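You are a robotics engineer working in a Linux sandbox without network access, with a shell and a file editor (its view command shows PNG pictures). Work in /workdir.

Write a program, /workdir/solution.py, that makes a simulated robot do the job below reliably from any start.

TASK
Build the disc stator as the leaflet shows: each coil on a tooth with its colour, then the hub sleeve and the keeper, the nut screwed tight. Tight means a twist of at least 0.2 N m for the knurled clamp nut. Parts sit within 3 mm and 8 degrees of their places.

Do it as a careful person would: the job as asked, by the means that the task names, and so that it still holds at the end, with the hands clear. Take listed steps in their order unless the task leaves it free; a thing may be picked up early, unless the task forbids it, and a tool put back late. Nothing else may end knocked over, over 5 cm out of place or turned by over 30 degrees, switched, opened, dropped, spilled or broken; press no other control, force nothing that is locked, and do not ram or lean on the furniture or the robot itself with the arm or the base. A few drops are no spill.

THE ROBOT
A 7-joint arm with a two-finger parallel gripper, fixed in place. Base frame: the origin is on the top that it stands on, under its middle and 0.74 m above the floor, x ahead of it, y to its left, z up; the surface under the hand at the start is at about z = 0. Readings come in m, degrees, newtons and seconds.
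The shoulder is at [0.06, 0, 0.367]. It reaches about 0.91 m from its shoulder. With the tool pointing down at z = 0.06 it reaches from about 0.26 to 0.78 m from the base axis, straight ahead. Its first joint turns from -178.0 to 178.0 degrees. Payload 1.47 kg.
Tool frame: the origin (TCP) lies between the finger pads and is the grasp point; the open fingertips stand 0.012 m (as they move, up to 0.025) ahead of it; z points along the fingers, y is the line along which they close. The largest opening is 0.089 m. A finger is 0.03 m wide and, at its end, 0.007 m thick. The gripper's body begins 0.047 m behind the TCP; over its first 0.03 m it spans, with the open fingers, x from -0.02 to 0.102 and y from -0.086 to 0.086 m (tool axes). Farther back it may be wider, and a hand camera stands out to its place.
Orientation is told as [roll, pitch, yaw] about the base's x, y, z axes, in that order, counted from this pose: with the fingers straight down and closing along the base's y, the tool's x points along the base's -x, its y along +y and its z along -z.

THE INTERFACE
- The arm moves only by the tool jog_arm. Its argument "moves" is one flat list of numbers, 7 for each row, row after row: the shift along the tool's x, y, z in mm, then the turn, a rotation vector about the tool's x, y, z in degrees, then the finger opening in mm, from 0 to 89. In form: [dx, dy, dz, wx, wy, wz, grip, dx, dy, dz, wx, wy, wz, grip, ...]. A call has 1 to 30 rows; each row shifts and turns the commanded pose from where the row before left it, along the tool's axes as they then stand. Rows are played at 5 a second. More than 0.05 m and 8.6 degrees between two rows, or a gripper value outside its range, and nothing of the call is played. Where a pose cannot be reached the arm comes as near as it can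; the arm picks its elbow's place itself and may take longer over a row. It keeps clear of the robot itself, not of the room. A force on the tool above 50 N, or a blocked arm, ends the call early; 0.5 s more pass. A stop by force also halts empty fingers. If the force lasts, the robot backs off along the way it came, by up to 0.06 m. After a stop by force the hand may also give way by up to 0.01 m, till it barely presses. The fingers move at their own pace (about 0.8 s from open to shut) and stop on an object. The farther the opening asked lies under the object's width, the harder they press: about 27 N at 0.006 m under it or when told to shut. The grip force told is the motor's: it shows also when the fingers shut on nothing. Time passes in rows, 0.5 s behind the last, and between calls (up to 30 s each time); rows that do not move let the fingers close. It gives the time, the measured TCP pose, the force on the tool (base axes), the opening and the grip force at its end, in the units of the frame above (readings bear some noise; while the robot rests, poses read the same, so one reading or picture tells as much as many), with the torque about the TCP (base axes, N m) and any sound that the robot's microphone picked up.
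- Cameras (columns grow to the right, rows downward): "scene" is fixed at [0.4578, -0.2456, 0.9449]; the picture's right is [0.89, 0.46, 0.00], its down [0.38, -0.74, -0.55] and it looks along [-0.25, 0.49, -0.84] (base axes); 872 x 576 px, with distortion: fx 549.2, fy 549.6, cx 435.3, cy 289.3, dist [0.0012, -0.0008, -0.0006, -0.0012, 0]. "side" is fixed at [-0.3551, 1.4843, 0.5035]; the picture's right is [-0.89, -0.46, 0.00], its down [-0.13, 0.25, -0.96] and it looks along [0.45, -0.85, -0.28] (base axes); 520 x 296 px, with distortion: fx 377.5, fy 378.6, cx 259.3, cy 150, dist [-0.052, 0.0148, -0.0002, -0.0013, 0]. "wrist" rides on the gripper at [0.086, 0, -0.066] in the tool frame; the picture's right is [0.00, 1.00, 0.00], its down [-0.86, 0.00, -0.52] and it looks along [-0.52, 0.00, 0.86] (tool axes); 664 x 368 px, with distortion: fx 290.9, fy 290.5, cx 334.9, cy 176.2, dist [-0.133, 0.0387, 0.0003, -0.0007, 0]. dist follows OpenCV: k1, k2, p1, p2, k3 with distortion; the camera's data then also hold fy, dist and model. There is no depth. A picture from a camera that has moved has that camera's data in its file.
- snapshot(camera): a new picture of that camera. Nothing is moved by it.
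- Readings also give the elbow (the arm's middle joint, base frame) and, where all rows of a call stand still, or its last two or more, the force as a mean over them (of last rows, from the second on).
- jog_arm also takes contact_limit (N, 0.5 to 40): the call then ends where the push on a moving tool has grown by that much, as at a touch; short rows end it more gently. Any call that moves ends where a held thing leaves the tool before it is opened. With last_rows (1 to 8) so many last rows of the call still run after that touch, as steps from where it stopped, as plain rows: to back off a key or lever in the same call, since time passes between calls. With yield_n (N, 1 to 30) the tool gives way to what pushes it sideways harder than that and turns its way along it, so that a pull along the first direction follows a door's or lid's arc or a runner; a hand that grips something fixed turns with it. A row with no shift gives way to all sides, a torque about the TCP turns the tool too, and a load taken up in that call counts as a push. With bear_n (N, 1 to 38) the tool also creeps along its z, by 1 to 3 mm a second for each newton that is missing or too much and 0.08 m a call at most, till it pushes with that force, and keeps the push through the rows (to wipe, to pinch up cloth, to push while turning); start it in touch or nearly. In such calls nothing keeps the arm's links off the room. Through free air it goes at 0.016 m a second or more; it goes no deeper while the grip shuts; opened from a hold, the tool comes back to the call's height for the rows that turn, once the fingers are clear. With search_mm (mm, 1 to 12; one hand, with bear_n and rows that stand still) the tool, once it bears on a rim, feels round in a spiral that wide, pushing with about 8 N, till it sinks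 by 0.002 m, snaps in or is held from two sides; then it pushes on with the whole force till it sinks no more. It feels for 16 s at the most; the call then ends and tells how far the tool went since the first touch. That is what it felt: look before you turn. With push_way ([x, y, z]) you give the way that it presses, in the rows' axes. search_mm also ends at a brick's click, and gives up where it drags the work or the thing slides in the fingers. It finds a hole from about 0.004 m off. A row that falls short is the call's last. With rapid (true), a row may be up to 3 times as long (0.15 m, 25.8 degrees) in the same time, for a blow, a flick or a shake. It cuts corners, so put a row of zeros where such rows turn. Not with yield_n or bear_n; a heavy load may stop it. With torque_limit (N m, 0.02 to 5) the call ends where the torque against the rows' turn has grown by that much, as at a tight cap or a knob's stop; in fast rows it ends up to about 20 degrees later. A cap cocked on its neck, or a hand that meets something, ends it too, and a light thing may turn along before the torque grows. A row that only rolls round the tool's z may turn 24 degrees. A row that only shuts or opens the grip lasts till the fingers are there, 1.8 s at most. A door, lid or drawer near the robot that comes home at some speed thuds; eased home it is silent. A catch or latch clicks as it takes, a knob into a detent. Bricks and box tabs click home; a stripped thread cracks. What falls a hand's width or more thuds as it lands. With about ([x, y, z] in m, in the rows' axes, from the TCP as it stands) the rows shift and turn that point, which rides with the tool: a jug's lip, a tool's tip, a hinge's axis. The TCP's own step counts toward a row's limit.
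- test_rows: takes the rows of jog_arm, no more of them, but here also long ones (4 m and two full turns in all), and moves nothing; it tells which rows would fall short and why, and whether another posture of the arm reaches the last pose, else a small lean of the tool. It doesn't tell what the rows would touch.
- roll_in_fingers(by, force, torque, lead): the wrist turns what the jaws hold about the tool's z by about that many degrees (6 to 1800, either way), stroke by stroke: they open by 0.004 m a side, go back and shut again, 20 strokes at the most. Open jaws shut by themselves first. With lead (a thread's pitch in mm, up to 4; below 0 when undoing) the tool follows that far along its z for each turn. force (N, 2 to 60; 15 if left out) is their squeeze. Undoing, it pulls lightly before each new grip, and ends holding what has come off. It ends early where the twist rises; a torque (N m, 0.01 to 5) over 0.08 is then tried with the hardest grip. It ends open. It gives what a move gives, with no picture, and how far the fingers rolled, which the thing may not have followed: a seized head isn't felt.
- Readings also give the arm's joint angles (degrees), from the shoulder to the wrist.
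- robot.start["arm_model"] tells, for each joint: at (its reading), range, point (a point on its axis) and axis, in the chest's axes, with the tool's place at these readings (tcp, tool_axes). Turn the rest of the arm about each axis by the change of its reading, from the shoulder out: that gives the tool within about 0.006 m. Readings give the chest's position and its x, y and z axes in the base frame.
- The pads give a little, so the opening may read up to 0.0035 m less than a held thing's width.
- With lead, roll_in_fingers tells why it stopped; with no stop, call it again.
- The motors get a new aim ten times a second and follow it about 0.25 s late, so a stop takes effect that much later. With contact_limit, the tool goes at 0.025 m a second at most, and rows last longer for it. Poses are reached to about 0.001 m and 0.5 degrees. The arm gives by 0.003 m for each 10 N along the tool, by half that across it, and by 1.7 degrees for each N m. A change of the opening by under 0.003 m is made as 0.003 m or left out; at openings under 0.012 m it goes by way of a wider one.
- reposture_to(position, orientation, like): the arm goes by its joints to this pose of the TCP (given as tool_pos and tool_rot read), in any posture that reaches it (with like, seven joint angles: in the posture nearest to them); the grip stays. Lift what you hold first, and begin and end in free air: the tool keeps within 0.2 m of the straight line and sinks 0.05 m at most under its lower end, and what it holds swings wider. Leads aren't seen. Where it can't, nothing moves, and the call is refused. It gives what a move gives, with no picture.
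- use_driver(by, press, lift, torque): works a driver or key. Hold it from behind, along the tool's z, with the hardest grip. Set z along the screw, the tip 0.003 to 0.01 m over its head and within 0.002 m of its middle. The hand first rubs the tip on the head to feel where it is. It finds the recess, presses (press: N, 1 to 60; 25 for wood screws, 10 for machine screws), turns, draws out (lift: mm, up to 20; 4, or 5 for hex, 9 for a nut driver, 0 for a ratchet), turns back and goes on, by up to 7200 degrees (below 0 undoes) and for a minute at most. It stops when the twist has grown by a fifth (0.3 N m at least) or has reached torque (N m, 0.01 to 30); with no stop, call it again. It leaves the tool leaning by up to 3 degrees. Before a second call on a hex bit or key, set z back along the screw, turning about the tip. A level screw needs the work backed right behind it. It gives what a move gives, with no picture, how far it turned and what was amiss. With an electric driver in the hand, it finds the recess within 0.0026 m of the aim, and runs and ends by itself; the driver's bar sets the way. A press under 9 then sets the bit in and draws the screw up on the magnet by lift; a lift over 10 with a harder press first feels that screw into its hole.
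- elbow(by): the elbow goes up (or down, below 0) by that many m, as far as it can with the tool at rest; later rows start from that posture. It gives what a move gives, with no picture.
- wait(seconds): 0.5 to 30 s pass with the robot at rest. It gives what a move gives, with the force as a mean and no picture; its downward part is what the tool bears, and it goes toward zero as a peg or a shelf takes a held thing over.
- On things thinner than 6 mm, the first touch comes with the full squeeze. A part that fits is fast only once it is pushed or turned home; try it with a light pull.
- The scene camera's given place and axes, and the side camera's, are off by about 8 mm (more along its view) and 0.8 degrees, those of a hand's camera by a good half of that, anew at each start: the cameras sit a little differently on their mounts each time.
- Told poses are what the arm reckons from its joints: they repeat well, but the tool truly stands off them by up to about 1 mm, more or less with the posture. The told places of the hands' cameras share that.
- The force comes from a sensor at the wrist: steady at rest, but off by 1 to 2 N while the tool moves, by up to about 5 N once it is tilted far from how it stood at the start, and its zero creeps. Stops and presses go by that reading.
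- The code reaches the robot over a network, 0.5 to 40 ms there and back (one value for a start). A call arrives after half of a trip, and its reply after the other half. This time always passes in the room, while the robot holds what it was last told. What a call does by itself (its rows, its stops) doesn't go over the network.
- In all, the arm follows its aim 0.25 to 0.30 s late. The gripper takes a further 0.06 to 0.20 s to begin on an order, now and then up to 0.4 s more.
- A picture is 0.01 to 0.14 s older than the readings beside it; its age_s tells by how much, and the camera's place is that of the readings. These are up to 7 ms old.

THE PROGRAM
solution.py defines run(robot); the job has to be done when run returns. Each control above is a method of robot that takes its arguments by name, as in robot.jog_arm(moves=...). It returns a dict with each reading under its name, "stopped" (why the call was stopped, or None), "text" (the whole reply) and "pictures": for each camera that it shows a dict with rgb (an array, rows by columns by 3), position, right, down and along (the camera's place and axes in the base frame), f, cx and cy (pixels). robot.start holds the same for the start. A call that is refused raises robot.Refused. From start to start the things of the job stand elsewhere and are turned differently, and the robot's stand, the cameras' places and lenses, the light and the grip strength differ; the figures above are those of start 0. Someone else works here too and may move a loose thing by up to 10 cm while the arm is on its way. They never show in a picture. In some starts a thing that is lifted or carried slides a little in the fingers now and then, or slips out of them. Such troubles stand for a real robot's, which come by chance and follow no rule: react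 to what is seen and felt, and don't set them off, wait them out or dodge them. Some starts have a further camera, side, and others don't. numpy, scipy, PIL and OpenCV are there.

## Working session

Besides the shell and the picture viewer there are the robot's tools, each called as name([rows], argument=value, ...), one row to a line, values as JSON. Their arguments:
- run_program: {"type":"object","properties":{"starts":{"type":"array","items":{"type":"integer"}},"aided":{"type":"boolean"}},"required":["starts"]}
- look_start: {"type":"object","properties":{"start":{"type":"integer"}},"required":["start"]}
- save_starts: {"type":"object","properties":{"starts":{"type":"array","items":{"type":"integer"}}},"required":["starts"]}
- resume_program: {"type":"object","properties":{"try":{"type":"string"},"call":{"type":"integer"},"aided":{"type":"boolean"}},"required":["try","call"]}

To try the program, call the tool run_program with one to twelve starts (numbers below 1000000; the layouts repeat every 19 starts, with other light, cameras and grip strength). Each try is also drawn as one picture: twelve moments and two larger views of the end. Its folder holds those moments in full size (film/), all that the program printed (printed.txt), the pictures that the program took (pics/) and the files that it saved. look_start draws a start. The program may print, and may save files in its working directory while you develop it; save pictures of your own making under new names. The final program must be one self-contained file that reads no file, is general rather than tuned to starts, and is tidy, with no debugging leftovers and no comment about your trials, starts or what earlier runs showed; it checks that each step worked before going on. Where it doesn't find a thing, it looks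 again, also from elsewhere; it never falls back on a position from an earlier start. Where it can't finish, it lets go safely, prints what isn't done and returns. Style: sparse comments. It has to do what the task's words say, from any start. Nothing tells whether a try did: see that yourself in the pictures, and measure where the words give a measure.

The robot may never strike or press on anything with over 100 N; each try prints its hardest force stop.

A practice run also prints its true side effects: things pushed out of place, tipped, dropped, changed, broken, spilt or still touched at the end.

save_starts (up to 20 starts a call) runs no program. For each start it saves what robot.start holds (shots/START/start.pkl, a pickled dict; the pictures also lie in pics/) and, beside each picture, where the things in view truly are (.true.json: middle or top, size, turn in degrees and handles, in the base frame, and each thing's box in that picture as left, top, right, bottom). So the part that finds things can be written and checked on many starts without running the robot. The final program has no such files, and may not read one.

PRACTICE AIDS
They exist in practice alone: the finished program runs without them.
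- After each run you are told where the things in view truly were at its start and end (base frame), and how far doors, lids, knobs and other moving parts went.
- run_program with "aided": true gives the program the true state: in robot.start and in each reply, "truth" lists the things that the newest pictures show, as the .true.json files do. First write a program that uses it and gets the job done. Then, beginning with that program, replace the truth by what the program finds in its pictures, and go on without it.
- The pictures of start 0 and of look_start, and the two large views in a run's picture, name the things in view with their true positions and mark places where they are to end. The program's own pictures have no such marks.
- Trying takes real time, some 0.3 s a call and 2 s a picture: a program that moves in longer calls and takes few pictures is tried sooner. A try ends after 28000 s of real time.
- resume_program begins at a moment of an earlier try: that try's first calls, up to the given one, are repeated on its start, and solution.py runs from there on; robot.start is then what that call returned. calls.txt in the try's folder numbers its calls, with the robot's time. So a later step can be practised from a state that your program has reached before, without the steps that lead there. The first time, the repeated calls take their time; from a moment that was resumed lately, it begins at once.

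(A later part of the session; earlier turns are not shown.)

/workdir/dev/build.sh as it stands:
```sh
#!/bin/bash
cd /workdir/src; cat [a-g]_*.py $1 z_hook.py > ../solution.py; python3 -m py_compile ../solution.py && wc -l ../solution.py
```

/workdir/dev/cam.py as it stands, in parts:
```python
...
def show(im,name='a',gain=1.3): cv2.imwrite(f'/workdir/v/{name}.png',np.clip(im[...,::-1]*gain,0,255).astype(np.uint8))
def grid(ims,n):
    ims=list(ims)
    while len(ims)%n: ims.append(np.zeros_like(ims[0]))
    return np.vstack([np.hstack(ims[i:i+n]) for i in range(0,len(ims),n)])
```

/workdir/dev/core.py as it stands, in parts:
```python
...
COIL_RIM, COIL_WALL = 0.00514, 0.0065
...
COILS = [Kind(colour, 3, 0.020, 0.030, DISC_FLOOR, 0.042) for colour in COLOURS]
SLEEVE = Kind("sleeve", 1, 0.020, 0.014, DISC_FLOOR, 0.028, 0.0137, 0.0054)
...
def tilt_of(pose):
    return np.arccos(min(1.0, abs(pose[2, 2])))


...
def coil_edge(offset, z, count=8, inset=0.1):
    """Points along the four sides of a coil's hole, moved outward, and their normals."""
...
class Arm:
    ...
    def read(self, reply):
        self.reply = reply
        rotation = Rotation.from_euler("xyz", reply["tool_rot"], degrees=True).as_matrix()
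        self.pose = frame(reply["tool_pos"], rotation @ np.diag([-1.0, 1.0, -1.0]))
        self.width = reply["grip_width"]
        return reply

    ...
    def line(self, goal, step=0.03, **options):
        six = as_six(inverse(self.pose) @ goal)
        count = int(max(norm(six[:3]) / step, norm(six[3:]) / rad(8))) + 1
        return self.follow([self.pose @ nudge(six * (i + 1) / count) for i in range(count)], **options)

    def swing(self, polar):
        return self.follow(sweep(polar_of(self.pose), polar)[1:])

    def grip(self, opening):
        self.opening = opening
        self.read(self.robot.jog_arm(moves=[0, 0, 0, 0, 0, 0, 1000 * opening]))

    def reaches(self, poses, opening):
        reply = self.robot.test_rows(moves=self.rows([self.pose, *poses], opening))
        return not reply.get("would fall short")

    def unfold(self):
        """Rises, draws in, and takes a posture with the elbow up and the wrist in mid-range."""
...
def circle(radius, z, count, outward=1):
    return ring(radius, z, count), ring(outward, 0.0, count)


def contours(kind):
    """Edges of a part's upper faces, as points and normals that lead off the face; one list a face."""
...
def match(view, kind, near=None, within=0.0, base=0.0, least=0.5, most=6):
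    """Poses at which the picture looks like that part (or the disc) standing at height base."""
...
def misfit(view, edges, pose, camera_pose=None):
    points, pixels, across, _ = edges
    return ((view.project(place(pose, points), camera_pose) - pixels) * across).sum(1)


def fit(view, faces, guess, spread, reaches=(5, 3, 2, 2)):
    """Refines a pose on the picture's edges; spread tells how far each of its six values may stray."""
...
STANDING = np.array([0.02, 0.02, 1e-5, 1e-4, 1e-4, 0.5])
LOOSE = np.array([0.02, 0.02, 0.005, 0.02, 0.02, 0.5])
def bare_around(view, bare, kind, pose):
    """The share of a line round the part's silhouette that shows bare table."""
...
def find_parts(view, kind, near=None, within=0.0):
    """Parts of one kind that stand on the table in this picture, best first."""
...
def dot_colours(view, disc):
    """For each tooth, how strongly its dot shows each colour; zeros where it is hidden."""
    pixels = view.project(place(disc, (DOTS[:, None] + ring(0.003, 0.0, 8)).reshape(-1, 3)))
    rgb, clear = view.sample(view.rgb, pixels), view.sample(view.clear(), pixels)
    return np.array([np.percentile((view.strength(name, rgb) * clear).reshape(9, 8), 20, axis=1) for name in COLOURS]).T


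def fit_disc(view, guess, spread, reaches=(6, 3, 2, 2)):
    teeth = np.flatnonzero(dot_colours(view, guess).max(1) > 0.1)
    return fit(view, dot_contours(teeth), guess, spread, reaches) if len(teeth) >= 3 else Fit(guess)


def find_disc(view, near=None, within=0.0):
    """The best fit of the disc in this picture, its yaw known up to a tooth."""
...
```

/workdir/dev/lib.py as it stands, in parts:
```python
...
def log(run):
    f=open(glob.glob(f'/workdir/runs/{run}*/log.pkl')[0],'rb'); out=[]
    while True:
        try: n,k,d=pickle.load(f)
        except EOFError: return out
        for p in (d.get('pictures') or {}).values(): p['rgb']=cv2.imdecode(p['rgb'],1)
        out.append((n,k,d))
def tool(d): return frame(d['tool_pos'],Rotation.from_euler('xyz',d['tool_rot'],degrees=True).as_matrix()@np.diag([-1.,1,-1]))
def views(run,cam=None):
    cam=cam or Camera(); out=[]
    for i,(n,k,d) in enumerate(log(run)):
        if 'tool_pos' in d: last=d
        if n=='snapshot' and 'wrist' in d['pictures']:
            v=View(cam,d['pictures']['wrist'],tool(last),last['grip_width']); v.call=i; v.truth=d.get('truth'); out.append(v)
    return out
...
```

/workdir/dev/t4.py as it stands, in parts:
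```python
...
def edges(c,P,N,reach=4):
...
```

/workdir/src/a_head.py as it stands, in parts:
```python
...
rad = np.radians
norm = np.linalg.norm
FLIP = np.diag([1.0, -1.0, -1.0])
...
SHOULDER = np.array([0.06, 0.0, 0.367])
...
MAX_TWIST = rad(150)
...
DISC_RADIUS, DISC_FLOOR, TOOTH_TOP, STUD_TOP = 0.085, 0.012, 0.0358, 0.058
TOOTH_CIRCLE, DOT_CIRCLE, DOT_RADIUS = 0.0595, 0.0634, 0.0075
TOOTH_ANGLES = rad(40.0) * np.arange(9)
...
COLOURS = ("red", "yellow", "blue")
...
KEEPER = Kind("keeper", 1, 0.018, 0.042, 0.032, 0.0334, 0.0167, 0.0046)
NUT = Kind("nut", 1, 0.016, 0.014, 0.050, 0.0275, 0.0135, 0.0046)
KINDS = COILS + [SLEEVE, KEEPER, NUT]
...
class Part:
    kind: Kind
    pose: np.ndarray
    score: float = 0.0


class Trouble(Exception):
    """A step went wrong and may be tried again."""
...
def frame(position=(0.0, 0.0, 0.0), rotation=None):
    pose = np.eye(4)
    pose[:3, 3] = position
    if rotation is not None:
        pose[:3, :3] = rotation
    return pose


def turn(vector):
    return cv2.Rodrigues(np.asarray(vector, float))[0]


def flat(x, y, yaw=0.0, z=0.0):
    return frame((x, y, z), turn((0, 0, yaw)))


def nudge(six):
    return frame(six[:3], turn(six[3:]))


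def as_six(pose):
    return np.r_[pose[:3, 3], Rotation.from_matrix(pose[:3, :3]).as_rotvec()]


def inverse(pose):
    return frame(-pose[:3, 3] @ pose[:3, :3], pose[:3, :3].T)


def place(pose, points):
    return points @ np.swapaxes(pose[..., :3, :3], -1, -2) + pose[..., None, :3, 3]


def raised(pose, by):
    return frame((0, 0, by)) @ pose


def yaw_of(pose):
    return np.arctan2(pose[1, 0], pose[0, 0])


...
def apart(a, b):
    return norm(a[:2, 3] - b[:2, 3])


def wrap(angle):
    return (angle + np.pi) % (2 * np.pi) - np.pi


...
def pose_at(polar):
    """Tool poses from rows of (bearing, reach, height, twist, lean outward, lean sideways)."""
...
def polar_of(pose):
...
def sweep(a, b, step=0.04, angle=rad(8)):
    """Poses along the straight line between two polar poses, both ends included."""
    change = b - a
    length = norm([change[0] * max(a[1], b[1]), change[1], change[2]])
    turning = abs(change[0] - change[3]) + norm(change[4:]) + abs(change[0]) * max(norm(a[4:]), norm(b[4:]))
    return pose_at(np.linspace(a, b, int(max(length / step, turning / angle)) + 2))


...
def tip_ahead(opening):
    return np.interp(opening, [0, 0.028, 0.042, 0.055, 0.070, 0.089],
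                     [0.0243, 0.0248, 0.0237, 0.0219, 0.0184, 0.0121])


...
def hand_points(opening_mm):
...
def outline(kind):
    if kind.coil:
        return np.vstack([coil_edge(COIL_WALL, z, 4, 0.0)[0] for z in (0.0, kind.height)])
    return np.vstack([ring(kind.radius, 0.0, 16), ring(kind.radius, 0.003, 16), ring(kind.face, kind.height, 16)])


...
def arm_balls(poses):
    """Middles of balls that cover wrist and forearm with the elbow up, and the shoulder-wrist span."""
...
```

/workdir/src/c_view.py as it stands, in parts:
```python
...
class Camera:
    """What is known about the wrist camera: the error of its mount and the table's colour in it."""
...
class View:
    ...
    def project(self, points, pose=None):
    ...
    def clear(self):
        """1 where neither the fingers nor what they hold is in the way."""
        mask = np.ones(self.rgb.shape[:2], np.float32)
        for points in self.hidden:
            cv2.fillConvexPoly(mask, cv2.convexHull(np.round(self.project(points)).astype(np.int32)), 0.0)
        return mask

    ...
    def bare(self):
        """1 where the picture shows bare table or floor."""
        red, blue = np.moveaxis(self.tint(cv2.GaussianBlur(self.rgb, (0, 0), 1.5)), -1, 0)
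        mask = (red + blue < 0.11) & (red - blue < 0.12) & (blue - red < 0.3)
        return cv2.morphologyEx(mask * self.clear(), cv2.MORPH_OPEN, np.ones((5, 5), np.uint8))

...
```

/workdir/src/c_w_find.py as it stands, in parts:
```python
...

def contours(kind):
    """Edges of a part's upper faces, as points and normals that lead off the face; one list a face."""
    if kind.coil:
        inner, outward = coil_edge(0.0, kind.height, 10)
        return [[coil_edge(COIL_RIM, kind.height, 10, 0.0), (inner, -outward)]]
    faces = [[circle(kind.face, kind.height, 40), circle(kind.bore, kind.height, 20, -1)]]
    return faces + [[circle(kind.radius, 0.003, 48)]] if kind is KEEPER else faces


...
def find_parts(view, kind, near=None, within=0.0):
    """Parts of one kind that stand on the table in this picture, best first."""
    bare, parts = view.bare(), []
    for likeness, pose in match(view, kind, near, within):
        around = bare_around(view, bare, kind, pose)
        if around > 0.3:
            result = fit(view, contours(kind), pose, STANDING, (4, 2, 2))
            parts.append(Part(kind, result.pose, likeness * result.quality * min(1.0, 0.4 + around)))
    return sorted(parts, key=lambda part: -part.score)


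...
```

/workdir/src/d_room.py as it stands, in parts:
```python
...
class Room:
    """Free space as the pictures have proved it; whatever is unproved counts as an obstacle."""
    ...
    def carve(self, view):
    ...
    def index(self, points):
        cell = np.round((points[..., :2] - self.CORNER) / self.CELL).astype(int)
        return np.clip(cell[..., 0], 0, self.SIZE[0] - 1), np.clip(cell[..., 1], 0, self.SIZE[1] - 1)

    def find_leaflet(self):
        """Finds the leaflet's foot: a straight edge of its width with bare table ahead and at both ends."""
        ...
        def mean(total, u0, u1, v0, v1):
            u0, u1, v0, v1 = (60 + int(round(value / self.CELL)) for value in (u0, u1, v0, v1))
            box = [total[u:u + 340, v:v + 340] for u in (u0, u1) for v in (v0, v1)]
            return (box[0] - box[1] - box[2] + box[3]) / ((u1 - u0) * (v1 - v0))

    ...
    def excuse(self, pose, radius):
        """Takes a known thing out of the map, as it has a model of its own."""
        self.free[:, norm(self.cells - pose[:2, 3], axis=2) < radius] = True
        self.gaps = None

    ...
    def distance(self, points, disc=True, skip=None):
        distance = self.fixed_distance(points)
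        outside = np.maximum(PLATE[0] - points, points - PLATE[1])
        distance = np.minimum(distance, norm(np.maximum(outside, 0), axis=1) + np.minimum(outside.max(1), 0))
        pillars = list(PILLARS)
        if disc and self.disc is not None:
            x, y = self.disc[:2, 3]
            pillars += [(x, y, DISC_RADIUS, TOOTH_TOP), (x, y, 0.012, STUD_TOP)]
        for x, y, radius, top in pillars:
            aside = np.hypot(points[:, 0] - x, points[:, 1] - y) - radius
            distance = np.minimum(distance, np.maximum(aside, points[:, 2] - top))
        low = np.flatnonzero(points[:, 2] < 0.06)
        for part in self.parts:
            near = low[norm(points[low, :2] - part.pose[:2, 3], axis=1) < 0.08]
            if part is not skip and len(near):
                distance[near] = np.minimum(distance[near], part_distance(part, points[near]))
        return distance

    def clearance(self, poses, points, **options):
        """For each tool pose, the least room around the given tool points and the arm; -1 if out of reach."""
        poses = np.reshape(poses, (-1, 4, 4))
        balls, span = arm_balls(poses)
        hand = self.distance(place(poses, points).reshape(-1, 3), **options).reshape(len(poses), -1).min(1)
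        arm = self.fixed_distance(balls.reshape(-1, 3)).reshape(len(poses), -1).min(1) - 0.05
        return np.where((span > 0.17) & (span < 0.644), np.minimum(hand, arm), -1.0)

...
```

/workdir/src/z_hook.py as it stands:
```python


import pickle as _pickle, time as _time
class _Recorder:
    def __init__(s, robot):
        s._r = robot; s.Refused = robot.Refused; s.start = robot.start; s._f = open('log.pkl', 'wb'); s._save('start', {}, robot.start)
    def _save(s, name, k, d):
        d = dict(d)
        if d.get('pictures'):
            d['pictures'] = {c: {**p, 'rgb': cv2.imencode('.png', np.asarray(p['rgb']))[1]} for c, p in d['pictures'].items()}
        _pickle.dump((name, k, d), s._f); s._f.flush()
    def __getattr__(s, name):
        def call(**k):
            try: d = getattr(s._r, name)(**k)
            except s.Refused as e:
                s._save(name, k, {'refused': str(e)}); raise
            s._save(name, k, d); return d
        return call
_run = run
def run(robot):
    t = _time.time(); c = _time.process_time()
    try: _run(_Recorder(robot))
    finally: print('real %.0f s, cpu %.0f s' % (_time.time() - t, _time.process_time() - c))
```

View /workdir/v/a.png

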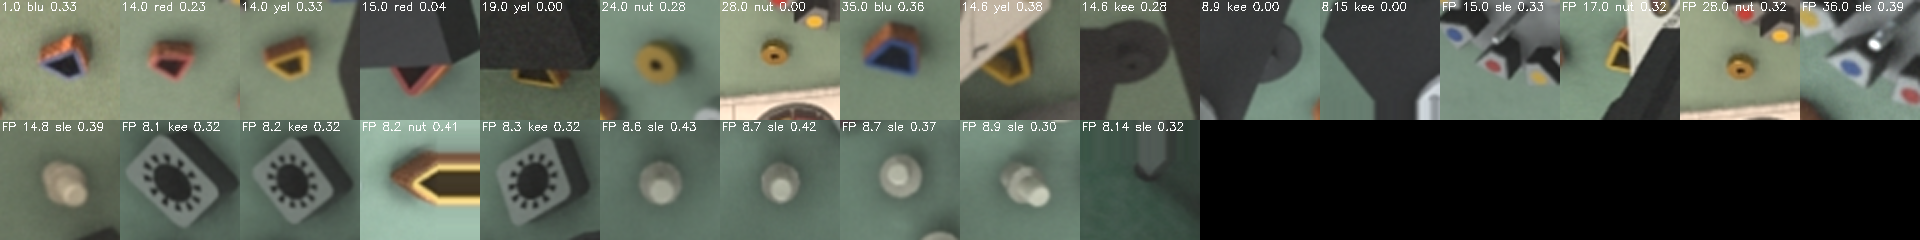

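```bash
cd /workdir/src
sed -i 's/(x, y, 0.012, STUD_TOP)/(x, y, 0.018, STUD_TOP)/' d_room.py
cat > e_grasp.py <<'EOF'


# ---------------------------------------------------------------- grasps

@dataclass(frozen=True, eq=False)
class Grasp:
    pose: np.ndarray  # the tool in the part's frame
    width: float
    pitch: float
    slanted: bool = False

    @property
    def plain(self):
        return self.pitch == 0 and not self.slanted

    @property
    def awkward(self):
        return 0.7 * self.slanted + 2.0 * abs(self.pitch)


@lru_cache(maxsize=None)
def grasps(kind):
    """Ways to take a standing part. A coil goes by its parallel sides, or by a slanted side and a corner."""
    if kind.coil:
        axes = [(0.0, (0.0, 0.0), kind.width)]
        axes += [(side * rad(110), (0.0064, -side * 0.003), 0.047) for side in (1, -1)]
    else:
        axes = [(angle, (0.0, 0.0), kind.width) for angle in rad(np.arange(0, 180, 15))]
    result = []
    for axis, middle, width in axes:
        slanted = width != kind.width
        for heading in (axis + np.pi / 2, axis - np.pi / 2):
            for pitch in rad([0, 8, -8, 16, -16, 24, -24, 32, -32, 40, -40]):
                rotation = turn((0, 0, heading)) @ FLIP @ turn((0, pitch, 0))
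                lowest = 0.005 if kind is NUT else 0.006 if kind is KEEPER else 0.008 - 0.005 * abs(pitch)
                position = np.r_[middle, 0.0] - 0.011 * rotation[:, 2]
                position[2] = lowest + tip_ahead(width) * np.cos(pitch) + 0.015 * abs(np.sin(pitch))
                result.append(Grasp(frame(position, rotation), width, pitch, slanted))
    return result


def hand(opening, kind=None, held=None):
    """Points of the hand and, if given, of the part that it holds."""
    points = hand_points(round(1000 * opening))
    return points if kind is None else np.vstack([points, place(held, outline(kind))])


def strain(pose, room):
    """What speaks against a tool pose that has this much room; infinite if it cannot be used."""
    twist = abs(polar_of(pose)[3])
    if room < 0.002 or twist > MAX_TWIST:
        return np.inf
    span = arm_balls(pose[None])[1][0]
    return 120 * max(0.012 - room, 0) + 0.1 * twist + 1.5 * max(twist - rad(120), 0) + 60 * max(span - 0.63, 0)
EOF
cat > f_job.py <<'EOF'


# ---------------------------------------------------------------- the job

LIFT = 0.03
GAP = 0.014
SETTLED = np.array([0.02, 0.02, 0.0005, 0.002, 0.002, 0.5])
GRIPPED = np.array([0.003, 0.003, 0.001, 0.015, 0.015, 0.15])


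class Job:
    def __init__(self, robot):
        self.robot, self.arm, self.camera, self.room = robot, Arm(robot), Camera(), Room()
        self.views = []
        self.teeth = [None] * 9
        self.filled = set()
        self.done = []
        self.refused = []
        self.kind = self.held = None

    # ------------------------------------------------------------ moving and looking

    def look(self):
        picture = self.robot.snapshot(camera="wrist")["pictures"]["wrist"]
        return View(self.camera, picture, self.arm.pose, self.arm.width)

    def scan(self):
        self.views.append(self.look())
        self.room.carve(self.views[-1])
        return self.views[-1]

    def travel(self, goal, opening=None, then=()):
        """Takes the tool to a pose round all obstacles, provided that it can go on to the poses in then."""
        arm = self.arm
        opening = arm.width if opening is None else opening
        points = hand(max(opening, arm.width), self.kind, self.held)
        route = self.room.route(polar_of(arm.pose), polar_of(goal), points, self.kind is not None)
        if route is None:
            return False
        legs = zip([polar_of(arm.pose), *route], route)
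        poses = [pose for a, b in legs for pose in sweep(a, b, 0.25, rad(50))[1:]]
        if not arm.reaches((poses + list(then))[:30], opening):
            return False
        if self.kind is None:
            arm.opening = opening
        for node in route:
            stopped = arm.swing(node)
            self.check_grip()
            if stopped or norm(arm.pose[:3, 3] - pose_at(node)[0, :3, 3]) > 0.01:
                raise Trouble(f"the arm stopped on its way ({stopped})")
        return True

    def check_grip(self):
        if self.kind is not None and self.arm.width < self.arm.opening + 0.004:
            kind, self.kind, self.held = self.kind, None, None
            raise Trouble(f"the {kind.name} part slipped out of the fingers")

    def look_at(self, point, distance, twist=None):
        """Takes a picture of a point from about this distance, with the wrist near the given twist."""
        twist = np.clip(polar_of(self.arm.pose)[3], -2, 2) if twist is None else twist
        bearing = polar_of(frame(point))[0]
        options = []
        for change in rad([0, 25, -25, 50, -50, 90, -90, 130, -130]):
            for lean in rad([0, 20, -20, 40]):
                for further in (0.0, 0.04, 0.09, 0.16, 0.24):
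                    pose = pose_at([bearing, 0, 0, twist + change, lean, 0])[0]
                    sight = pose[:3, :3] @ (-0.37, 0, 0.93) * (distance + further)
                    pose[:3, 3] = point - sight - pose[:3, :3] @ (0.086, 0, -0.066)
                    options.append((abs(change) + 2 * abs(lean) + 8 * further, pose, sight))
        tries = 0
        for _, pose, sight in sorted(options, key=lambda option: option[0]):
            ray = point - np.linspace(0.2, 1, 20)[:, None] * sight
            if (pose[2, 3] > 0.08 and abs(polar_of(pose)[3]) < rad(135) and self.room.distance(ray, False).min() > 0.008
                    and self.room.clearance(pose, hand(0.07))[0] > 0.02):
                if self.travel(pose, 0.07):
                    return self.scan()
                tries += 1
                if tries == 4:
                    break
        return None

    # ------------------------------------------------------------ getting to know the table

    def survey(self, shift=0.0):
        """Sweeps the arm round at a height, looking down and outward, as far as the table goes."""
        stands = [[(0.36, 0.32, 12), (0.30, 0.38, 15), (0.22, 0.40, 18)],
                  [(0.50, 0.36, 42), (0.43, 0.38, 45), (0.35, 0.42, 48)]]

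        def visit(bearing):
            count = len(self.views)
            for choices in stands:
                for reach, height, lean in choices:
                    pose = pose_at([bearing, reach, height, 0, rad(lean), 0])[0]
                    if self.room.clearance(pose, hand(0.089))[0] > 0.03 and self.travel(pose, 0.089):
                        self.scan()
                        break
            stands.reverse()
            if self.room.leaflet is None:
                self.room.find_leaflet()
            return len(self.views) > count

        home = polar_of(self.arm.pose)[0] + shift
        visit(home)
        for side in (1, -1) if home > 0 else (-1, 1):
            for bearing in home + side * rad(34) * np.arange(1, 8):
                spots = pose_at([[bearing, reach, 0, 0, 0, 0] for reach in np.linspace(0.22, 0.6, 20)])[:, :3, 3]
                if abs(bearing) > rad(135) or self.room.table[self.room.index(spots)].mean() < 0.1 or not visit(bearing):
                    break

    def calibrate(self):
        """Finds the disc, and from several views of its dots the camera's true mount and the teeth's colours."""
        sightings = [(view, find_disc(view)) for view in self.views]
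        disc = max((found for _, found in sightings), key=lambda found: found.quality)
        if disc.quality < 0.45:
            raise Trouble("the disc is not in sight")
        disc = self.room.disc = flat(*disc.pose[:2, 3], yaw_of(disc.pose))
        self.room.excuse(disc, DISC_RADIUS + 0.03)
        for twist, distance in ((0, 0.17), (110, 0.15), (40, 0.21), (-40, 0.14), (-110, 0.18)):
            view = self.look_at(disc[:3, 3] + (0, 0, TOOTH_TOP), distance, rad(twist))
            if view is not None:
                sightings.append((view, find_disc(view, disc, 0.12)))
        last = next(found.pose for _, found in reversed(sightings) if found.quality > 0.45)
        disc = flat(*last[:2, 3], yaw_of(last))
        sightings = [(view, fit_disc(view, same_turn(found.pose, disc), LOOSE)) for view, found in sightings
                     if found.quality > 0.45 and apart(found.pose, disc) < 0.02]
        spread = np.r_[[0.005] * 3, [0.01] * 3, 1.0, 1.0, 1.0]

        def misfits(x):
            pose = disc @ flat(*x[6:])
            return np.concatenate([misfit(view, found.edges, pose, view.told @ nudge(x[:6])) * found.edges[3]
                                   for view, found in sightings] + [x / spread])

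        start = least_squares(misfits, np.zeros(9), x_scale=1e-3).x
        result = least_squares(misfits, start, x_scale=1e-3, loss="cauchy", f_scale=0.7)
        self.camera.error = nudge(result.x[:6])
        self.room.disc = disc @ flat(*result.x[6:])
        colours = sum(dot_colours(view, self.room.disc) for view, _ in sightings)
        self.teeth = [COLOURS[i] for i in colours.argmax(1)]
        print("cal", len(sightings), np.round(result.x[:6] * 1000, 1), "%.2f" % np.median(abs(result.fun)), np.round(as_six(self.room.disc), 4)[[0, 1, 5]], "".join(t[0] for t in self.teeth))  # DEV
        if any(self.teeth.count(colour) != 3 for colour in COLOURS):
            raise Trouble("the teeth's colours are unclear")

    def redraw(self):
        """Draws the map anew from all views, with the calibrated camera."""
        self.room.free[:] = self.room.table[:] = False
        for view in self.views:
            self.room.carve(view)
        self.room.find_leaflet()
        self.room.excuse(self.room.disc, DISC_RADIUS + 0.03)

    def take_stock(self, views):
        """Adds the loose parts seen in these views to the known ones, as far as some are missing."""
        seen = [part for view in views for kind in KINDS if self.missing(kind) for part in find_parts(view, kind)]
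        for part in sorted(seen, key=lambda part: -part.score):
            others = [other.pose for other in self.room.parts]
            if (part.score > 0.45 and self.missing(part.kind) and apart(part.pose, self.room.disc) > DISC_RADIUS
                    and all(apart(part.pose, other) > 0.025 for other in others)):
                self.room.parts.append(part)
                self.room.excuse(part.pose, part.kind.radius + 0.02)

    def missing(self, kind):
        return kind.count - self.done.count(kind) - sum(part.kind is kind for part in self.room.parts)

    # ------------------------------------------------------------ planning

    def seat(self, kind, slot):
        """Where a part belongs; slot is the tooth for a coil and a free angle for the others."""
        if kind.coil:
            return self.room.disc @ flat(0, 0, TOOTH_ANGLES[slot]) @ flat(TOOTH_CIRCLE, 0, 0, kind.seat)
        return self.room.disc @ flat(0, 0, slot, kind.seat)

    @staticmethod
    def let_go_height(kind, grasp):
        """How far above its seat a part is let go: fingers that would not fit between the teeth stay over them."""
        lowest = place(grasp.pose, hand(grasp.width))[:, 2].min()
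        return 0.0 if grasp.plain else TOOTH_TOP + 0.0015 - lowest - kind.seat

    def pick_strain(self, part, grasp, pose=None):
        pose = (part.pose if pose is None else pose) @ grasp.pose
        if abs(polar_of(pose)[3]) > MAX_TWIST or self.was_refused(pose):
            return np.inf, None
        poses = np.array([pose, raised(pose, LIFT / 2), raised(pose, LIFT)])
        return min((strain(pose, self.room.clearance(poses, hand(grasp.width + gap), skip=part).min()) + extra,
                    grasp.width + gap) for gap, extra in ((GAP, 0.0), (0.008, 0.4)))

    def put_strain(self, kind, grasp, slot):
        pose = raised(self.seat(kind, slot), self.let_go_height(kind, grasp)) @ grasp.pose
        if abs(polar_of(pose)[3]) > MAX_TWIST or self.was_refused(pose):
            return np.inf
        top = self.entry(kind) + 0.012 + grasp.pose[2, 3] - pose[2, 3]
        poses = np.array([raised(pose, top * share) for share in (0, 0.5, 1)])
        room = self.room.clearance(poses, hand(grasp.width + 0.008, kind, inverse(grasp.pose)), disc=False).min()
        return strain(pose, room) + grasp.awkward

    @staticmethod
    def entry(kind):
        return TOOTH_TOP if kind.coil else STUD_TOP

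    def was_refused(self, pose):
        return any(apart(pose, other) < 0.012 and norm(as_six(inverse(other) @ pose)[3:]) < 0.1 for other in self.refused)

    def plan(self, kind):
        """The best (part, grasp, opening, slot); the slot is None if the part has to be set down and taken anew."""
        if kind.coil:
            slots = [tooth for tooth in range(9) if self.teeth[tooth] == kind.name and tooth not in self.filled]
            puts = {grasp: min((self.put_strain(kind, grasp, slot), slot) for slot in slots)
                    for grasp in grasps(kind) if abs(grasp.pitch) < rad(35)}
        else:
            upright = [grasp for grasp in grasps(kind) if grasp.plain]
            cost, angle = min((self.put_strain(kind, upright[0], angle), angle) for angle in rad(np.arange(0, 360, 15)))
            puts = {grasp: (cost, angle + yaw_of(upright[0].pose) - yaw_of(grasp.pose)) for grasp in upright}
        wanted = min(puts, key=lambda grasp: puts[grasp][0])
        best = (np.inf,)
        for part in self.room.parts:
            for grasp in sorted(grasps(kind), key=lambda grasp: grasp.awkward) if part.kind is kind else ():
                cost, slot = puts.get(grasp, (np.inf, None))
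                detour = puts[wanted][0] + 1.2 + 0.4 * grasp.awkward + 3 * part.staged
                cost, slot = (cost, slot) if cost <= detour else (detour, None)
                cost += 0.3 * apart(part.pose, self.arm.pose)
                if cost < best[0]:
                    extra, opening = self.pick_strain(part, grasp)
                    if cost + extra < best[0]:
                        best = (cost + extra, part, grasp, opening, slot, wanted)
        if best[0] == np.inf:
            raise Trouble(f"there is no room to take and fit a {kind.name} part")
        return best[1:]

    # ------------------------------------------------------------ handling

    def pick(self, part, grasp, opening):
        arm, kind = self.arm, part.kind
        planned = part.pose @ grasp.pose
        if not self.travel(raised(planned, LIFT), opening, [planned]):
            self.refused.append(planned)
            raise Trouble(f"the arm cannot get at the {kind.name} part that way")
        for height in (LIFT, 0.0):
            self.find_again(part, self.look())
            goal = part.pose @ grasp.pose
            shift = as_six(inverse(goal) @ planned)
            if norm(shift[:3]) > (0.008 if height else 0.0035) or norm(shift[3:]) > rad(12):
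                arm.line(raised(arm.pose, LIFT - height))
                raise Trouble(f"the {kind.name} part is not where it was")
            if height:
                planned = goal
                arm.line(raised(goal, LIFT - 0.005))
                if arm.line(goal, step=0.01, contact_limit=6):
                    arm.line(raised(arm.pose, LIFT))
                    self.find_again(part, self.look())
                    raise Trouble(f"the fingers met something at the {kind.name} part")
        held = inverse(arm.pose) @ part.pose
        held[1, 3] = inverse(grasp.pose)[1, 3]
        arm.grip(grasp.width - 0.012)
        print(" pick", kind.name, np.round(part.pose[:2, 3], 3), "%d%s" % (np.degrees(grasp.pitch), "s" * grasp.slanted), "w", arm.width, "J7", arm.reply["joint angles"][6], "t", arm.reply["time_s"])  # DEV
        if abs(arm.width - grasp.width) > 0.004:
            arm.grip(opening)
            arm.line(raised(arm.pose, LIFT))
            raise Trouble(f"the fingers did not close properly on the {kind.name} part")
        self.room.parts.remove(part)
        self.kind, self.held = kind, held
        arm.line(raised(arm.pose, LIFT))
        self.check_grip()

    def find_again(self, part, view):
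        others = [other for other in self.room.parts if other is not part]
        for within in (0.015, 0.12):
            for found in find_parts(view, part.kind, part.pose, within):
                if found.score > 0.4 and all(apart(found.pose, other.pose) > 0.025 for other in others):
                    part.pose = found.pose if part.kind.coil else flat(*found.pose[:2, 3])
                    return
        self.room.parts.remove(part)
        raise Trouble(f"the {part.kind.name} part has gone")

    def measure_held(self, view):
        guess = view.tool @ self.held
        found = fit(view, contours(self.kind), guess, GRIPPED, (8, 4, 3, 2, 2))
        print("  held q %.2f" % found.quality, np.round(as_six(inverse(guess) @ found.pose) * ([1000] * 3 + [57.3] * 3), 1), end="")  # DEV
        if found.quality > 0.5:
            self.held = inverse(view.tool) @ found.pose
        view.hidden.append(place(view.tool @ self.held, outline(self.kind)))

    def measure_disc(self, view):
        disc = self.room.disc
        found = fit_disc(view, disc, SETTLED)
        print(" disc q %.2f" % found.quality, np.round(as_six(inverse(disc) @ found.pose) * ([1000] * 3 + [57.3] * 3), 1)[[0, 1, 2, 5]])  # DEV
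        if found.quality < 0.6:
            raise Trouble("the disc is not where it was")
        self.room.disc = flat(*found.pose[:2, 3], yaw_of(found.pose))

    def aim(self, slot, above):
        """The tool pose that holds the part level, this far above its seat."""
        goal = raised(self.seat(self.kind, slot), above) @ inverse(self.held)
        return goal

    def insert(self, grasp, slot):
        arm, kind = self.arm, self.kind
        entry, final = self.entry(kind) - kind.seat, self.let_go_height(kind, grasp)
        if not self.travel(self.aim(slot, entry + 0.012), then=[self.aim(slot, final)]):
            self.refused.append(self.aim(slot, final))
            raise Trouble("the arm cannot get to the disc that way")
        for offset in [(0, 0), (0, 0), (1.5, 0), (-1.5, 0), (0, 1.5), (0, -1.5)]:
            view = self.look()
            self.measure_held(view)
            self.measure_disc(view)
            shift = frame((*np.multiply(offset, 0.001), 0))
            arm.line(shift @ self.aim(slot, entry + 0.005))
            stopped = arm.line(shift @ self.aim(slot, final - 0.0005), step=0.004, contact_limit=5)
            self.check_grip()
            height = (arm.pose @ self.held)[2, 3] - kind.seat
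            print("  in h %.1f" % (height * 1000), np.round(1000 * (inverse(self.seat(kind, slot)) @ arm.pose @ self.held)[:2, 3], 1), arm.reply["ft_force"], bool(stopped))  # DEV
            if height < entry - 0.004:
                return
            arm.line(self.aim(slot, entry + 0.012))
        raise Trouble(f"the {kind.name} part does not go on")

    def let_go(self, gap, rise):
        arm = self.arm
        self.kind = self.held = None
        arm.grip(arm.width + gap)
        arm.line(raised(arm.pose, rise))

    def set_aside(self, grasp, wanted):
        """Sets the held part down on a free spot, turned so that it can be taken with the wanted grasp."""
        arm, room, kind = self.arm, self.room, self.kind
        table = cv2.morphologyEx(room.table.astype(np.uint8), cv2.MORPH_CLOSE, np.ones((21, 21), np.uint8))
        inner = cv2.distanceTransform(table, cv2.DIST_L2, 5)[::4, ::4] * room.CELL > 0.06
        spots = room.cells[::4, ::4][inner]
        reach = norm(spots - SHOULDER[:2], axis=1)
        space = room.distance(np.c_[spots, np.full(len(spots), 0.01)])
        for part in room.parts:
            space = np.minimum(space, norm(spots - part.pose[:2, 3], axis=1) - part.kind.radius)
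        costs = (norm(spots - arm.pose[:2, 3], axis=1) + norm(spots - room.disc[:2, 3], axis=1)
                 + 15 * np.maximum(0.07 + kind.radius - space, 0) + 5 * np.maximum(abs(reach - 0.45) - 0.12, 0))
        options = []
        for i in np.argsort(costs)[:60:6]:
            for yaw in rad(np.arange(0, 360, 30)):
                pose = flat(*spots[i], yaw)
                cost = self.pick_strain(None, grasp, pose)[0] + kind.coil * self.pick_strain(None, wanted, pose)[0]
                twist = abs(polar_of(pose @ grasp.pose)[3] - polar_of(arm.pose)[3])
                if np.isfinite(cost):
                    options.append((costs[i] + cost + 0.2 * twist, pose))
        for _, pose in sorted(options, key=lambda option: option[0])[:8]:
            if self.travel(raised(pose, LIFT) @ inverse(self.held), then=[pose @ inverse(self.held)]):
                self.measure_held(self.look())
                arm.line(raised(pose, 0.008) @ inverse(self.held))
                arm.line(raised(pose, -0.002) @ inverse(self.held), step=0.003, contact_limit=4)
                self.check_grip()
                self.let_go(GAP, LIFT)
                room.parts.append(Part(kind, pose, 1.0, True))
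                return
        raise Trouble("there is no free spot on the table")

    def fit_part(self, kind):
        part, grasp, opening, slot, wanted = self.plan(kind)
        self.pick(part, grasp, opening)
        if slot is None:
            self.set_aside(grasp, wanted)
            return
        self.insert(grasp, slot)
        if kind is NUT:
            return self.screw()
        self.let_go(0.008, self.entry(kind) + 0.025 - kind.seat)
        view = self.look()  # DEV
        f = fit(view, contours(kind), self.seat(kind, slot), np.array([0.001, 0.001, 0.01, 0.05, 0.05, 0.03]))  # DEV
        print("  seated q %.2f" % f.quality, np.round(as_six(inverse(self.seat(kind, slot)) @ f.pose) * ([1000] * 3 + [57.3] * 3), 1))  # DEV
        self.done.append(kind)
        if kind.coil:
            self.filled.add(slot)

    def screw(self):
        self.done.append(NUT)


def same_turn(pose, disc):
    """The disc pose turned by whole teeth so that it comes nearest to an earlier one."""
    teeth = np.round(wrap(yaw_of(disc) - yaw_of(pose)) / TOOTH_ANGLES[1])
    return pose @ flat(0, 0, teeth * TOOTH_ANGLES[1])
EOF
sed -i 's/^    score: float = 0.0$/    score: float = 0.0\n    staged: bool = False/' a_head.py
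cat > y_probe.py <<'EOF'


def run(robot):
    job = Job(robot)
    job.arm.unfold()
    job.scan()
    job.survey()
    job.calibrate()
    job.redraw()
    job.take_stock(job.views)
    print([(p.kind.name[:3], round(float(p.score), 2)) for p in job.room.parts])
    trouble = 0
    for kind in KINDS:
        while job.done.count(kind) < kind.count:
            try:
                job.fit_part(kind)
            except Trouble as e:
                print(e); trouble += 1
                if trouble > 4 or job.kind: return
EOF
../dev/build.sh y_probe.py
```

```text
1225 ../solution.py
```

run_program(starts=[0], aided=true)

```text
start 0: the program ran to its end; ended at 264 s after 242 calls; force stops 0; side effects: none; picture: runs/010_start0/film.png
truly, at the start (base frame, m): toothed stator disc middle [0.246, 0.348, 0.029], turned -87.0 degrees; red coil middle [0.39, 0.32, 0.01], turned 77.0 degrees; yellow coil middle [0.205, 0.095, 0.01], turned -10.0 degrees; blue coil middle [0.349, 0.689, 0.01], turned -115.0 degrees; red coil middle [0.413, -0.057, 0.01], turned 116.0 degrees; yellow coil middle [0.398, 0.43, 0.01], turned -74.0 degrees; blue coil middle [0.301, -0.082, 0.01], turned 164.0 degrees; red coil middle [0.477, 0.669, 0.01], turned 13.0 degrees; yellow coil middle [0.2, 0.56, 0.01], turned 26.0 degrees; blue coil middle [0.089, 0.255, 0.01], turned 131.0 degrees; hub sleeve middle [0.43, 0.033, 0.01], turned -113.0 degrees; coil keeper middle [0.383, 0.561, 0.009], turned -57.0 degrees; knurled clamp nut middle [0.287, 0.217, 0.008], turned 84.0 degrees
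truly, at the end (base frame, m): toothed stator disc middle [0.246, 0.348, 0.029], turned -87.0 degrees; red coil middle [0.188, 0.346, 0.022], turned -177.0 degrees; yellow coil middle [0.233, 0.406, 0.022], turned 103.0 degrees; blue coil middle [0.239, 0.29, 0.022], turned -97.0 degrees; red coil middle [0.273, 0.4, 0.022], turned 63.0 degrees; yellow coil middle [0.303, 0.332, 0.022], turned -17.0 degrees; blue coil middle [0.199, 0.384, 0.022], turned 143.0 degrees; red coil middle [0.279, 0.299, 0.022], turned -57.0 degrees; yellow coil middle [0.204, 0.307, 0.022], turned -136.0 degrees; blue coil middle [0.3, 0.372, 0.022], turned 23.0 degrees; hub sleeve middle [0.247, 0.349, 0.022], turned -45.0 degrees; coil keeper middle [0.383, 0.561, 0.009], turned -57.0 degrees; knurled clamp nut middle [0.287, 0.217, 0.008], turned 84.0 degrees; leaflet middle [0.578, 0.27, 0.133], turned -90.0 degrees; small square core middle [0.295, 0.933, 0.013], turned -80.0 degrees; small bore guide middle [0.218, 0.91, 0.022], turned -90.0 degrees
c q 1.00 [-0.1 -0.3  0.5 -0. ]
  in h 0.2 [-0.5  0.2] [-0.1, -0.5, 0.3] True
  seated q 0.74 [-0.5 -0.9  2.8  3.4 -1.   0.3]
 pick red [ 0.413 -0.058] 0 w 0.0419 J7 -69.7 t 81.1
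  held q 0.70 [ 0.2 -0.1 -0.2 -0.   0.1 -0.3] disc q 0.99 [-0.2  0.5  0.3  0. ]
  in h -0.0 [-0.5  0. ] [0.0, 0.1, 0.5] True
  seated q 0.79 [-0.5 -0.2  0.1  0.4 -0.4 -0.6]
 pick red [0.477 0.669] 32s w 0.0464 J7 28.0 t 99.3
  held q 0.51 [ 0.5 -1.2  0.1  0.  -0.  -0.1] pick red [0.1  0.46] 0 w 0.0419 J7 -36.6 t 116.8
  held q 0.81 [ 0.2  0.6 -0.1  0.1  0.2  0.2] disc q 1.00 [-0.2  0.3  0.  -0. ]
  in h 0.1 [0.2 0.3] [-0.7, -0.2, 0.1] True
  seated q 0.75 [ 0.2  0.2 -0.3 -0.8  0.2 -0.2]
 pick yellow [0.397 0.43 ] 0 w 0.0419 J7 19.7 t 135.4
  held q 0.74 [ 0.4 -0.2  0.1  0.2  0.3 -0.4] disc q 1.00 [ 0.1 -0.5  0.1  0. ]
  in h 0.4 [-0.4  0.2] [0.3, -0.5, 0.3] True
  seated q 0.84 [-0.5  0.7  0.7 -0.4 -0.6  0.5]
 pick yellow [0.201 0.559] 0 w 0.0419 J7 -39.3 t 154.0
  held q 0.58 [-0.2  0.8  0.4  0.1  0.2  0.1] disc q 1.00 [ 0.9  0.3  0.1 -0. ]
  in h 0.4 [ 0.1 -0.1] [-0.3, 0.3, 0.4] True
  seated q 0.85 [ 0.2  0.3  0.8 -0.6 -0.6  0.4]
 pick yellow [0.205 0.095] -16s w 0.0464 J7 -26.7 t 173.9
  held q 0.67 [-0.3 -0.3  0.1  0.1 -0.4  0.2] disc q 0.99 [-0.9 -1.  -0.1 -0.1]
  in h 18.4 [ 0.3 -0.1] [0.7, -0.6, -0.5] False
  seated q 0.75 [ 0.3  0.   0.7 -0.3  0.7  0. ]
 pick blue [ 0.302 -0.083] 0 w 0.0419 J7 -158.2 t 193.8
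  held q 0.81 [-0.1  0.2 -0.1 -0.   0.1  0.2] disc q 1.00 [0.1 0.3 0.3 0.1]
  in h 0.1 [0.3 0. ] [0.4, 0.5, -0.1] False
  seated q 0.88 [ 0.3 -0.  -0.3  0.7  0.6  0.3]
 pick blue [0.089 0.253] -8s w 0.0464 J7 -16.8 t 211.7
  held q 0.87 [ 1.5 -0.7  0.1  0.3 -0.3 -1.2] disc q 1.00 [-0.5  0.1  0.2 -0.1]
  in h 17.4 [-0.5  0.8] [0.5, -0.3, -0.1] False
  seated q 0.75 [-0.1  1.   0.2 -1.4  0.2  0.5]
 pick blue [0.349 0.689] 16s w 0.0464 J7 24.0 t 229.6
  held q 0.71 [-0.3  0.7  0.5  0.  -0.3 -0.1] disc q 1.00 [0.8 0.6 0.1 0. ]
  in h 17.8 [-0.4  0.1] [-0.1, 0.4, -0.3] False
  seated q 1.00 [ 0.1 -0.2 -1.   0.7 -0.6  0.3]
 pick sleeve [0.429 0.033] 0 w 0.028 J7 -10.3 t 246.4
  held q 0.93 [ 0.6  0.5  0.6 -0.2  0.7  0.4] disc q 1.00 [-0.8  0.2  0.   0.1]
  in h 0.7 [ 0.1 -0.2] [0.3, 0.4, 0.9] True
  seated q 0.85 [ 0.6 -0.4  1.1  1.   1.8  0. ]
the keeper part has gone
there is no room to take and fit a keeper part
there is no room to take and fit a keeper part
there is no room to take and fit a keeper part
there is no room to take and fit a keeper part
real 316 s, cpu 22 s
```

```bash
cd /workdir/dev; head -5 ../runs/010_start0/printed.txt; tail -8 ../runs/010_start0/calls.txt | cut -c1-150; cat >> lib.py <<'EOF'
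def calib(run):
    import re
    line=[l for l in open(glob.glob(f'/workdir/runs/{run}*/printed.txt')[0]) if l.startswith('cal')][-1]
    a=[np.array(x.split(),float) for x in re.findall(r'\[([^\]]*)\]',line)]
    cam=Camera(); cam.error=nudge(a[0]/1000); return cam,flat(*a[1])
def draw(v,faces,pose,zoom=3,size=(330,230),edges=None,mask=False):
    P=np.vstack([p for f in faces for p,_ in f]); u=v.project(place(pose,P)); c=u.mean(0)
    rgb=v.rgb+(1-v.clear())[...,None]*np.float32([20,0,0])*mask
    w,h=size; o=c-np.array([w,h])/zoom/2*2
    M=np.array([[zoom,0,-o[0]*zoom],[0,zoom,-o[1]*zoom]]); im=cv2.warpAffine(rgb,M,(2*w,2*h),flags=cv2.INTER_CUBIC)
    for q in (u-o)*zoom: cv2.circle(im,(int(round(q[0])),int(round(q[1]))),1,(255,255,255),-1)
    if edges:
        for q,wt in zip((edges[1]-o)*zoom,edges[3]):
            if wt>0.1: cv2.circle(im,(int(round(q[0])),int(round(q[1]))),1,(0,255,0),-1)
    return im
EOF
cat > u4.py <<'EOF'
from lib import *
cam,disc=calib('010'); V=views('010',cam); v=V[-1]; near=flat(0.383,0.561)
print(match(v,KEEPER,near,0.015,least=0.2)); ims=[]
for l,p in match(v,KEEPER,near,0.015,least=0.2)[:1]:
    f=fit(v,contours(KEEPER),p,STANDING,(4,2,2)); print(l,bare_around(v,v.bare(),KEEPER,p),f.quality,as_six(f.pose))
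    ims.append(draw(v,contours(KEEPER),f.pose,2.5,edges=f.edges,mask=True))
for i in (len(V)-3,):
    v=V[i]; p=flat(*disc[:2,3],0,0.07); f=fit(v,contours(SLEEVE),p,GRIPPED,(8,4,3,2)); ims.append(draw(v,contours(SLEEVE),f.pose,4,edges=f.edges,mask=True))
for i,v in enumerate(V):
    if v.call in range(100,125) : print(i,v.call,np.round(v.tool[:3,3],3))
show(grid(ims,2),gain=1.6)
EOF
python3 u4.py
```

```text
cal 10 [ 3.2 -3.  -2.5 -8.1 -0.7  8.4] 0.19 [0.2468 0.3481 0.4065] brybrybry
[('sle', 0.94), ('yel', 0.91), ('nut', 0.9), ('blu', 0.9), ('red', 0.87), ('kee', 0.86), ('red', 0.85), ('yel', 0.85), ('blu', 0.82), ('yel', 0.8), ('blu', 0.74), ('red', 0.61)]
 pick red [0.39  0.321] 0 w 0.0419 J7 32.3 t 60.3
  held q 0.69 [ 0.3  0.9 -0.   0.1  0.1 -0.1] disc q 1.00 [-0.1 -0.3  0.5 -0. ]
  in h 0.2 [-0.5  0.2] [-0.1, -0.5, 0.3] True
235 257.6 s jog_arm
236 257.7 s snapshot
237 257.8 s test_rows
238 259.8 s jog_arm
239 259.8 s snapshot
240 261.4 s jog_arm
241 263.7 s jog_arm
242 263.7 s snapshot
[(np.float32(0.7601341), array([[1.   , 0.   , 0.   , 0.384],
       [0.   , 1.   , 0.   , 0.562],
       [0.   , 0.   , 1.   , 0.   ],
       [0.   , 0.   , 0.   , 1.   ]]))]
0.7601341 1.0 0.5052631578947369 [ 3.83153930e-01  5.60465079e-01 -2.38618211e-09 -1.83168822e-07
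  7.08529073e-08  9.31527402e-04]
25 105 [0.279 0.298 0.078]
26 110 [0.279 0.298 0.092]
27 114 [0.398 0.43  0.062]
28 117 [0.398 0.429 0.031]
29 123 [0.303 0.332 0.08 ]
```

View /workdir/v/a.png

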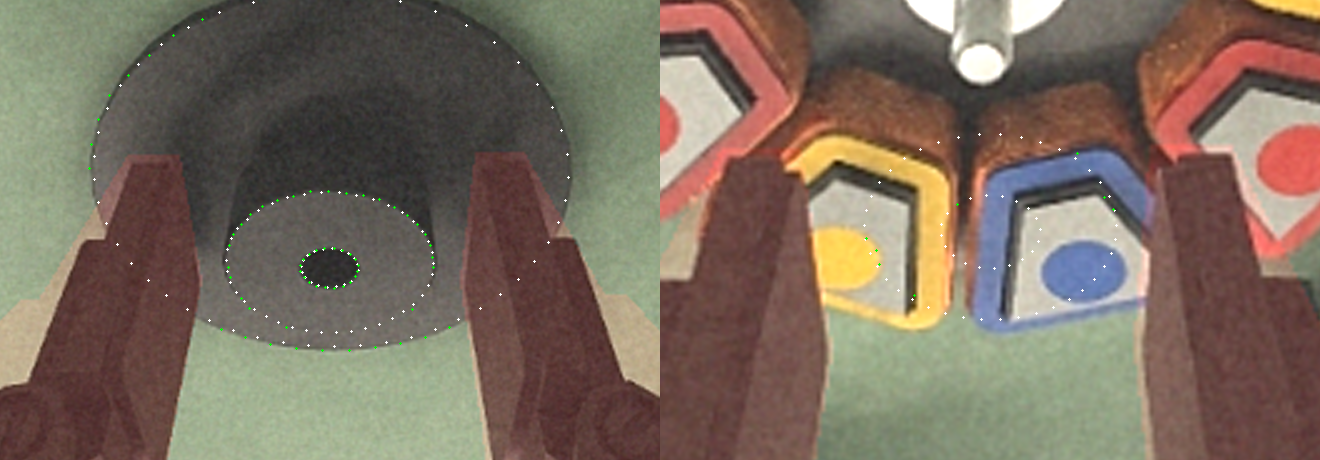

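```bash
cd /workdir/src
python3 - <<'EOF'
s=open('c_w_find.py').read()
old=s[s.index("def contours(kind)"):s.index("DOTS = ")]
new='''def contours(view, kind, pose):
    """Edges of a part's upper faces, as points and normals that lead off the face; one list a face."""
    if kind.coil:
        inner, outward = coil_edge(0.0, kind.height, 10)
        return [[coil_edge(COIL_RIM, kind.height, 10, 0.0), (inner, -outward)]]
    top, outward = circle(kind.face, kind.height, 40)
    bore = circle(kind.bore, kind.height, 20, -1)
    if kind is not KEEPER:
        return [[(top, outward), bore]]
    near = outward @ (inverse(pose) @ view.pose)[:3, 3] > 0
    flange = outward * kind.radius + np.outer(~near, (0, 0, 0.003))
    return [[(top[near], outward[near]), bore], [(flange, outward)]]


'''
s=s.replace(old,new).replace("fit(view, contours(kind), pose,","fit(view, contours(view, kind, pose), pose,")
open('c_w_find.py','w').write(s)
s=open('f_job.py').read()
s=s.replace("contours(self.kind), guess","contours(view, self.kind, guess), guess").replace("contours(kind), self.seat(kind, slot)","contours(view, kind, self.seat(kind, slot)), self.seat(kind, slot)")
s=s.replace("""        for within in (0.015, 0.12):
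""","""        for within, least in ((0.012, 0.3), (0.12, 0.45)):
""").replace("found.score > 0.4 and","found.score > least and")
open('f_job.py','w').write(s)
EOF
cat > y_probe.py <<'EOF'


def run(robot):
    job = Job(robot); arm = job.arm
    job.camera.table = np.float32([96, 107, 86]); job.camera.error = nudge(np.array([3.2, -3, -2.5, -8.1, -0.7, 8.4]) / 1000)
    job.room.free[:] = True; job.room.disc = flat(0.2468, 0.3481, 0.4065)
    job.room.parts = [Part(KEEPER, flat(0.383, 0.561)), Part(NUT, flat(0.287, 0.217))]
    arm.opening = 0.047
    arm.line(raised(arm.pose, 0.05))
    job.fit_part(KEEPER)
    job.fit_part(NUT)
    job.look()
    print(arm.reply['text'])
EOF
../dev/build.sh y_probe.py
cd ../dev; cat > u4.py <<'EOF'
from lib import *
cam,disc=calib('010'); V=views('010',cam); ims=[]
L=log('010'); k=0
for v in V:
    w=[d['grip_width'] for n,_,d in L[:v.call] if 'grip_width' in d][-1]
    if 0.040<w<0.048 and v.tool[2,3]>0.05 and k<9:
        best=None
        for g in grasps(COILS[0]):
            if abs(g.width-w)<0.002:
                p=v.tool@inverse(g.pose)
                if tilt_of(p)<0.03:
                    f=fit(v,contours(v,COILS[0],p),p,GRIPPED,(8,4,3,2,2))
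                    if best is None or f.quality>best.quality: best=f
        ims.append(draw(v,contours(v,COILS[0],best.pose),best.pose,4,edges=best.edges)); k+=1; print(best.quality)
show(grid(ims,3),gain=1.6)
EOF
python3 u4.py
```

```text
1224 ../solution.py
0.7066666666666667
0.6753246753246753
0.5125
0.7875
0.725
0.5584415584415584
0.6623376623376623
0.8375
0.8461538461538461
```

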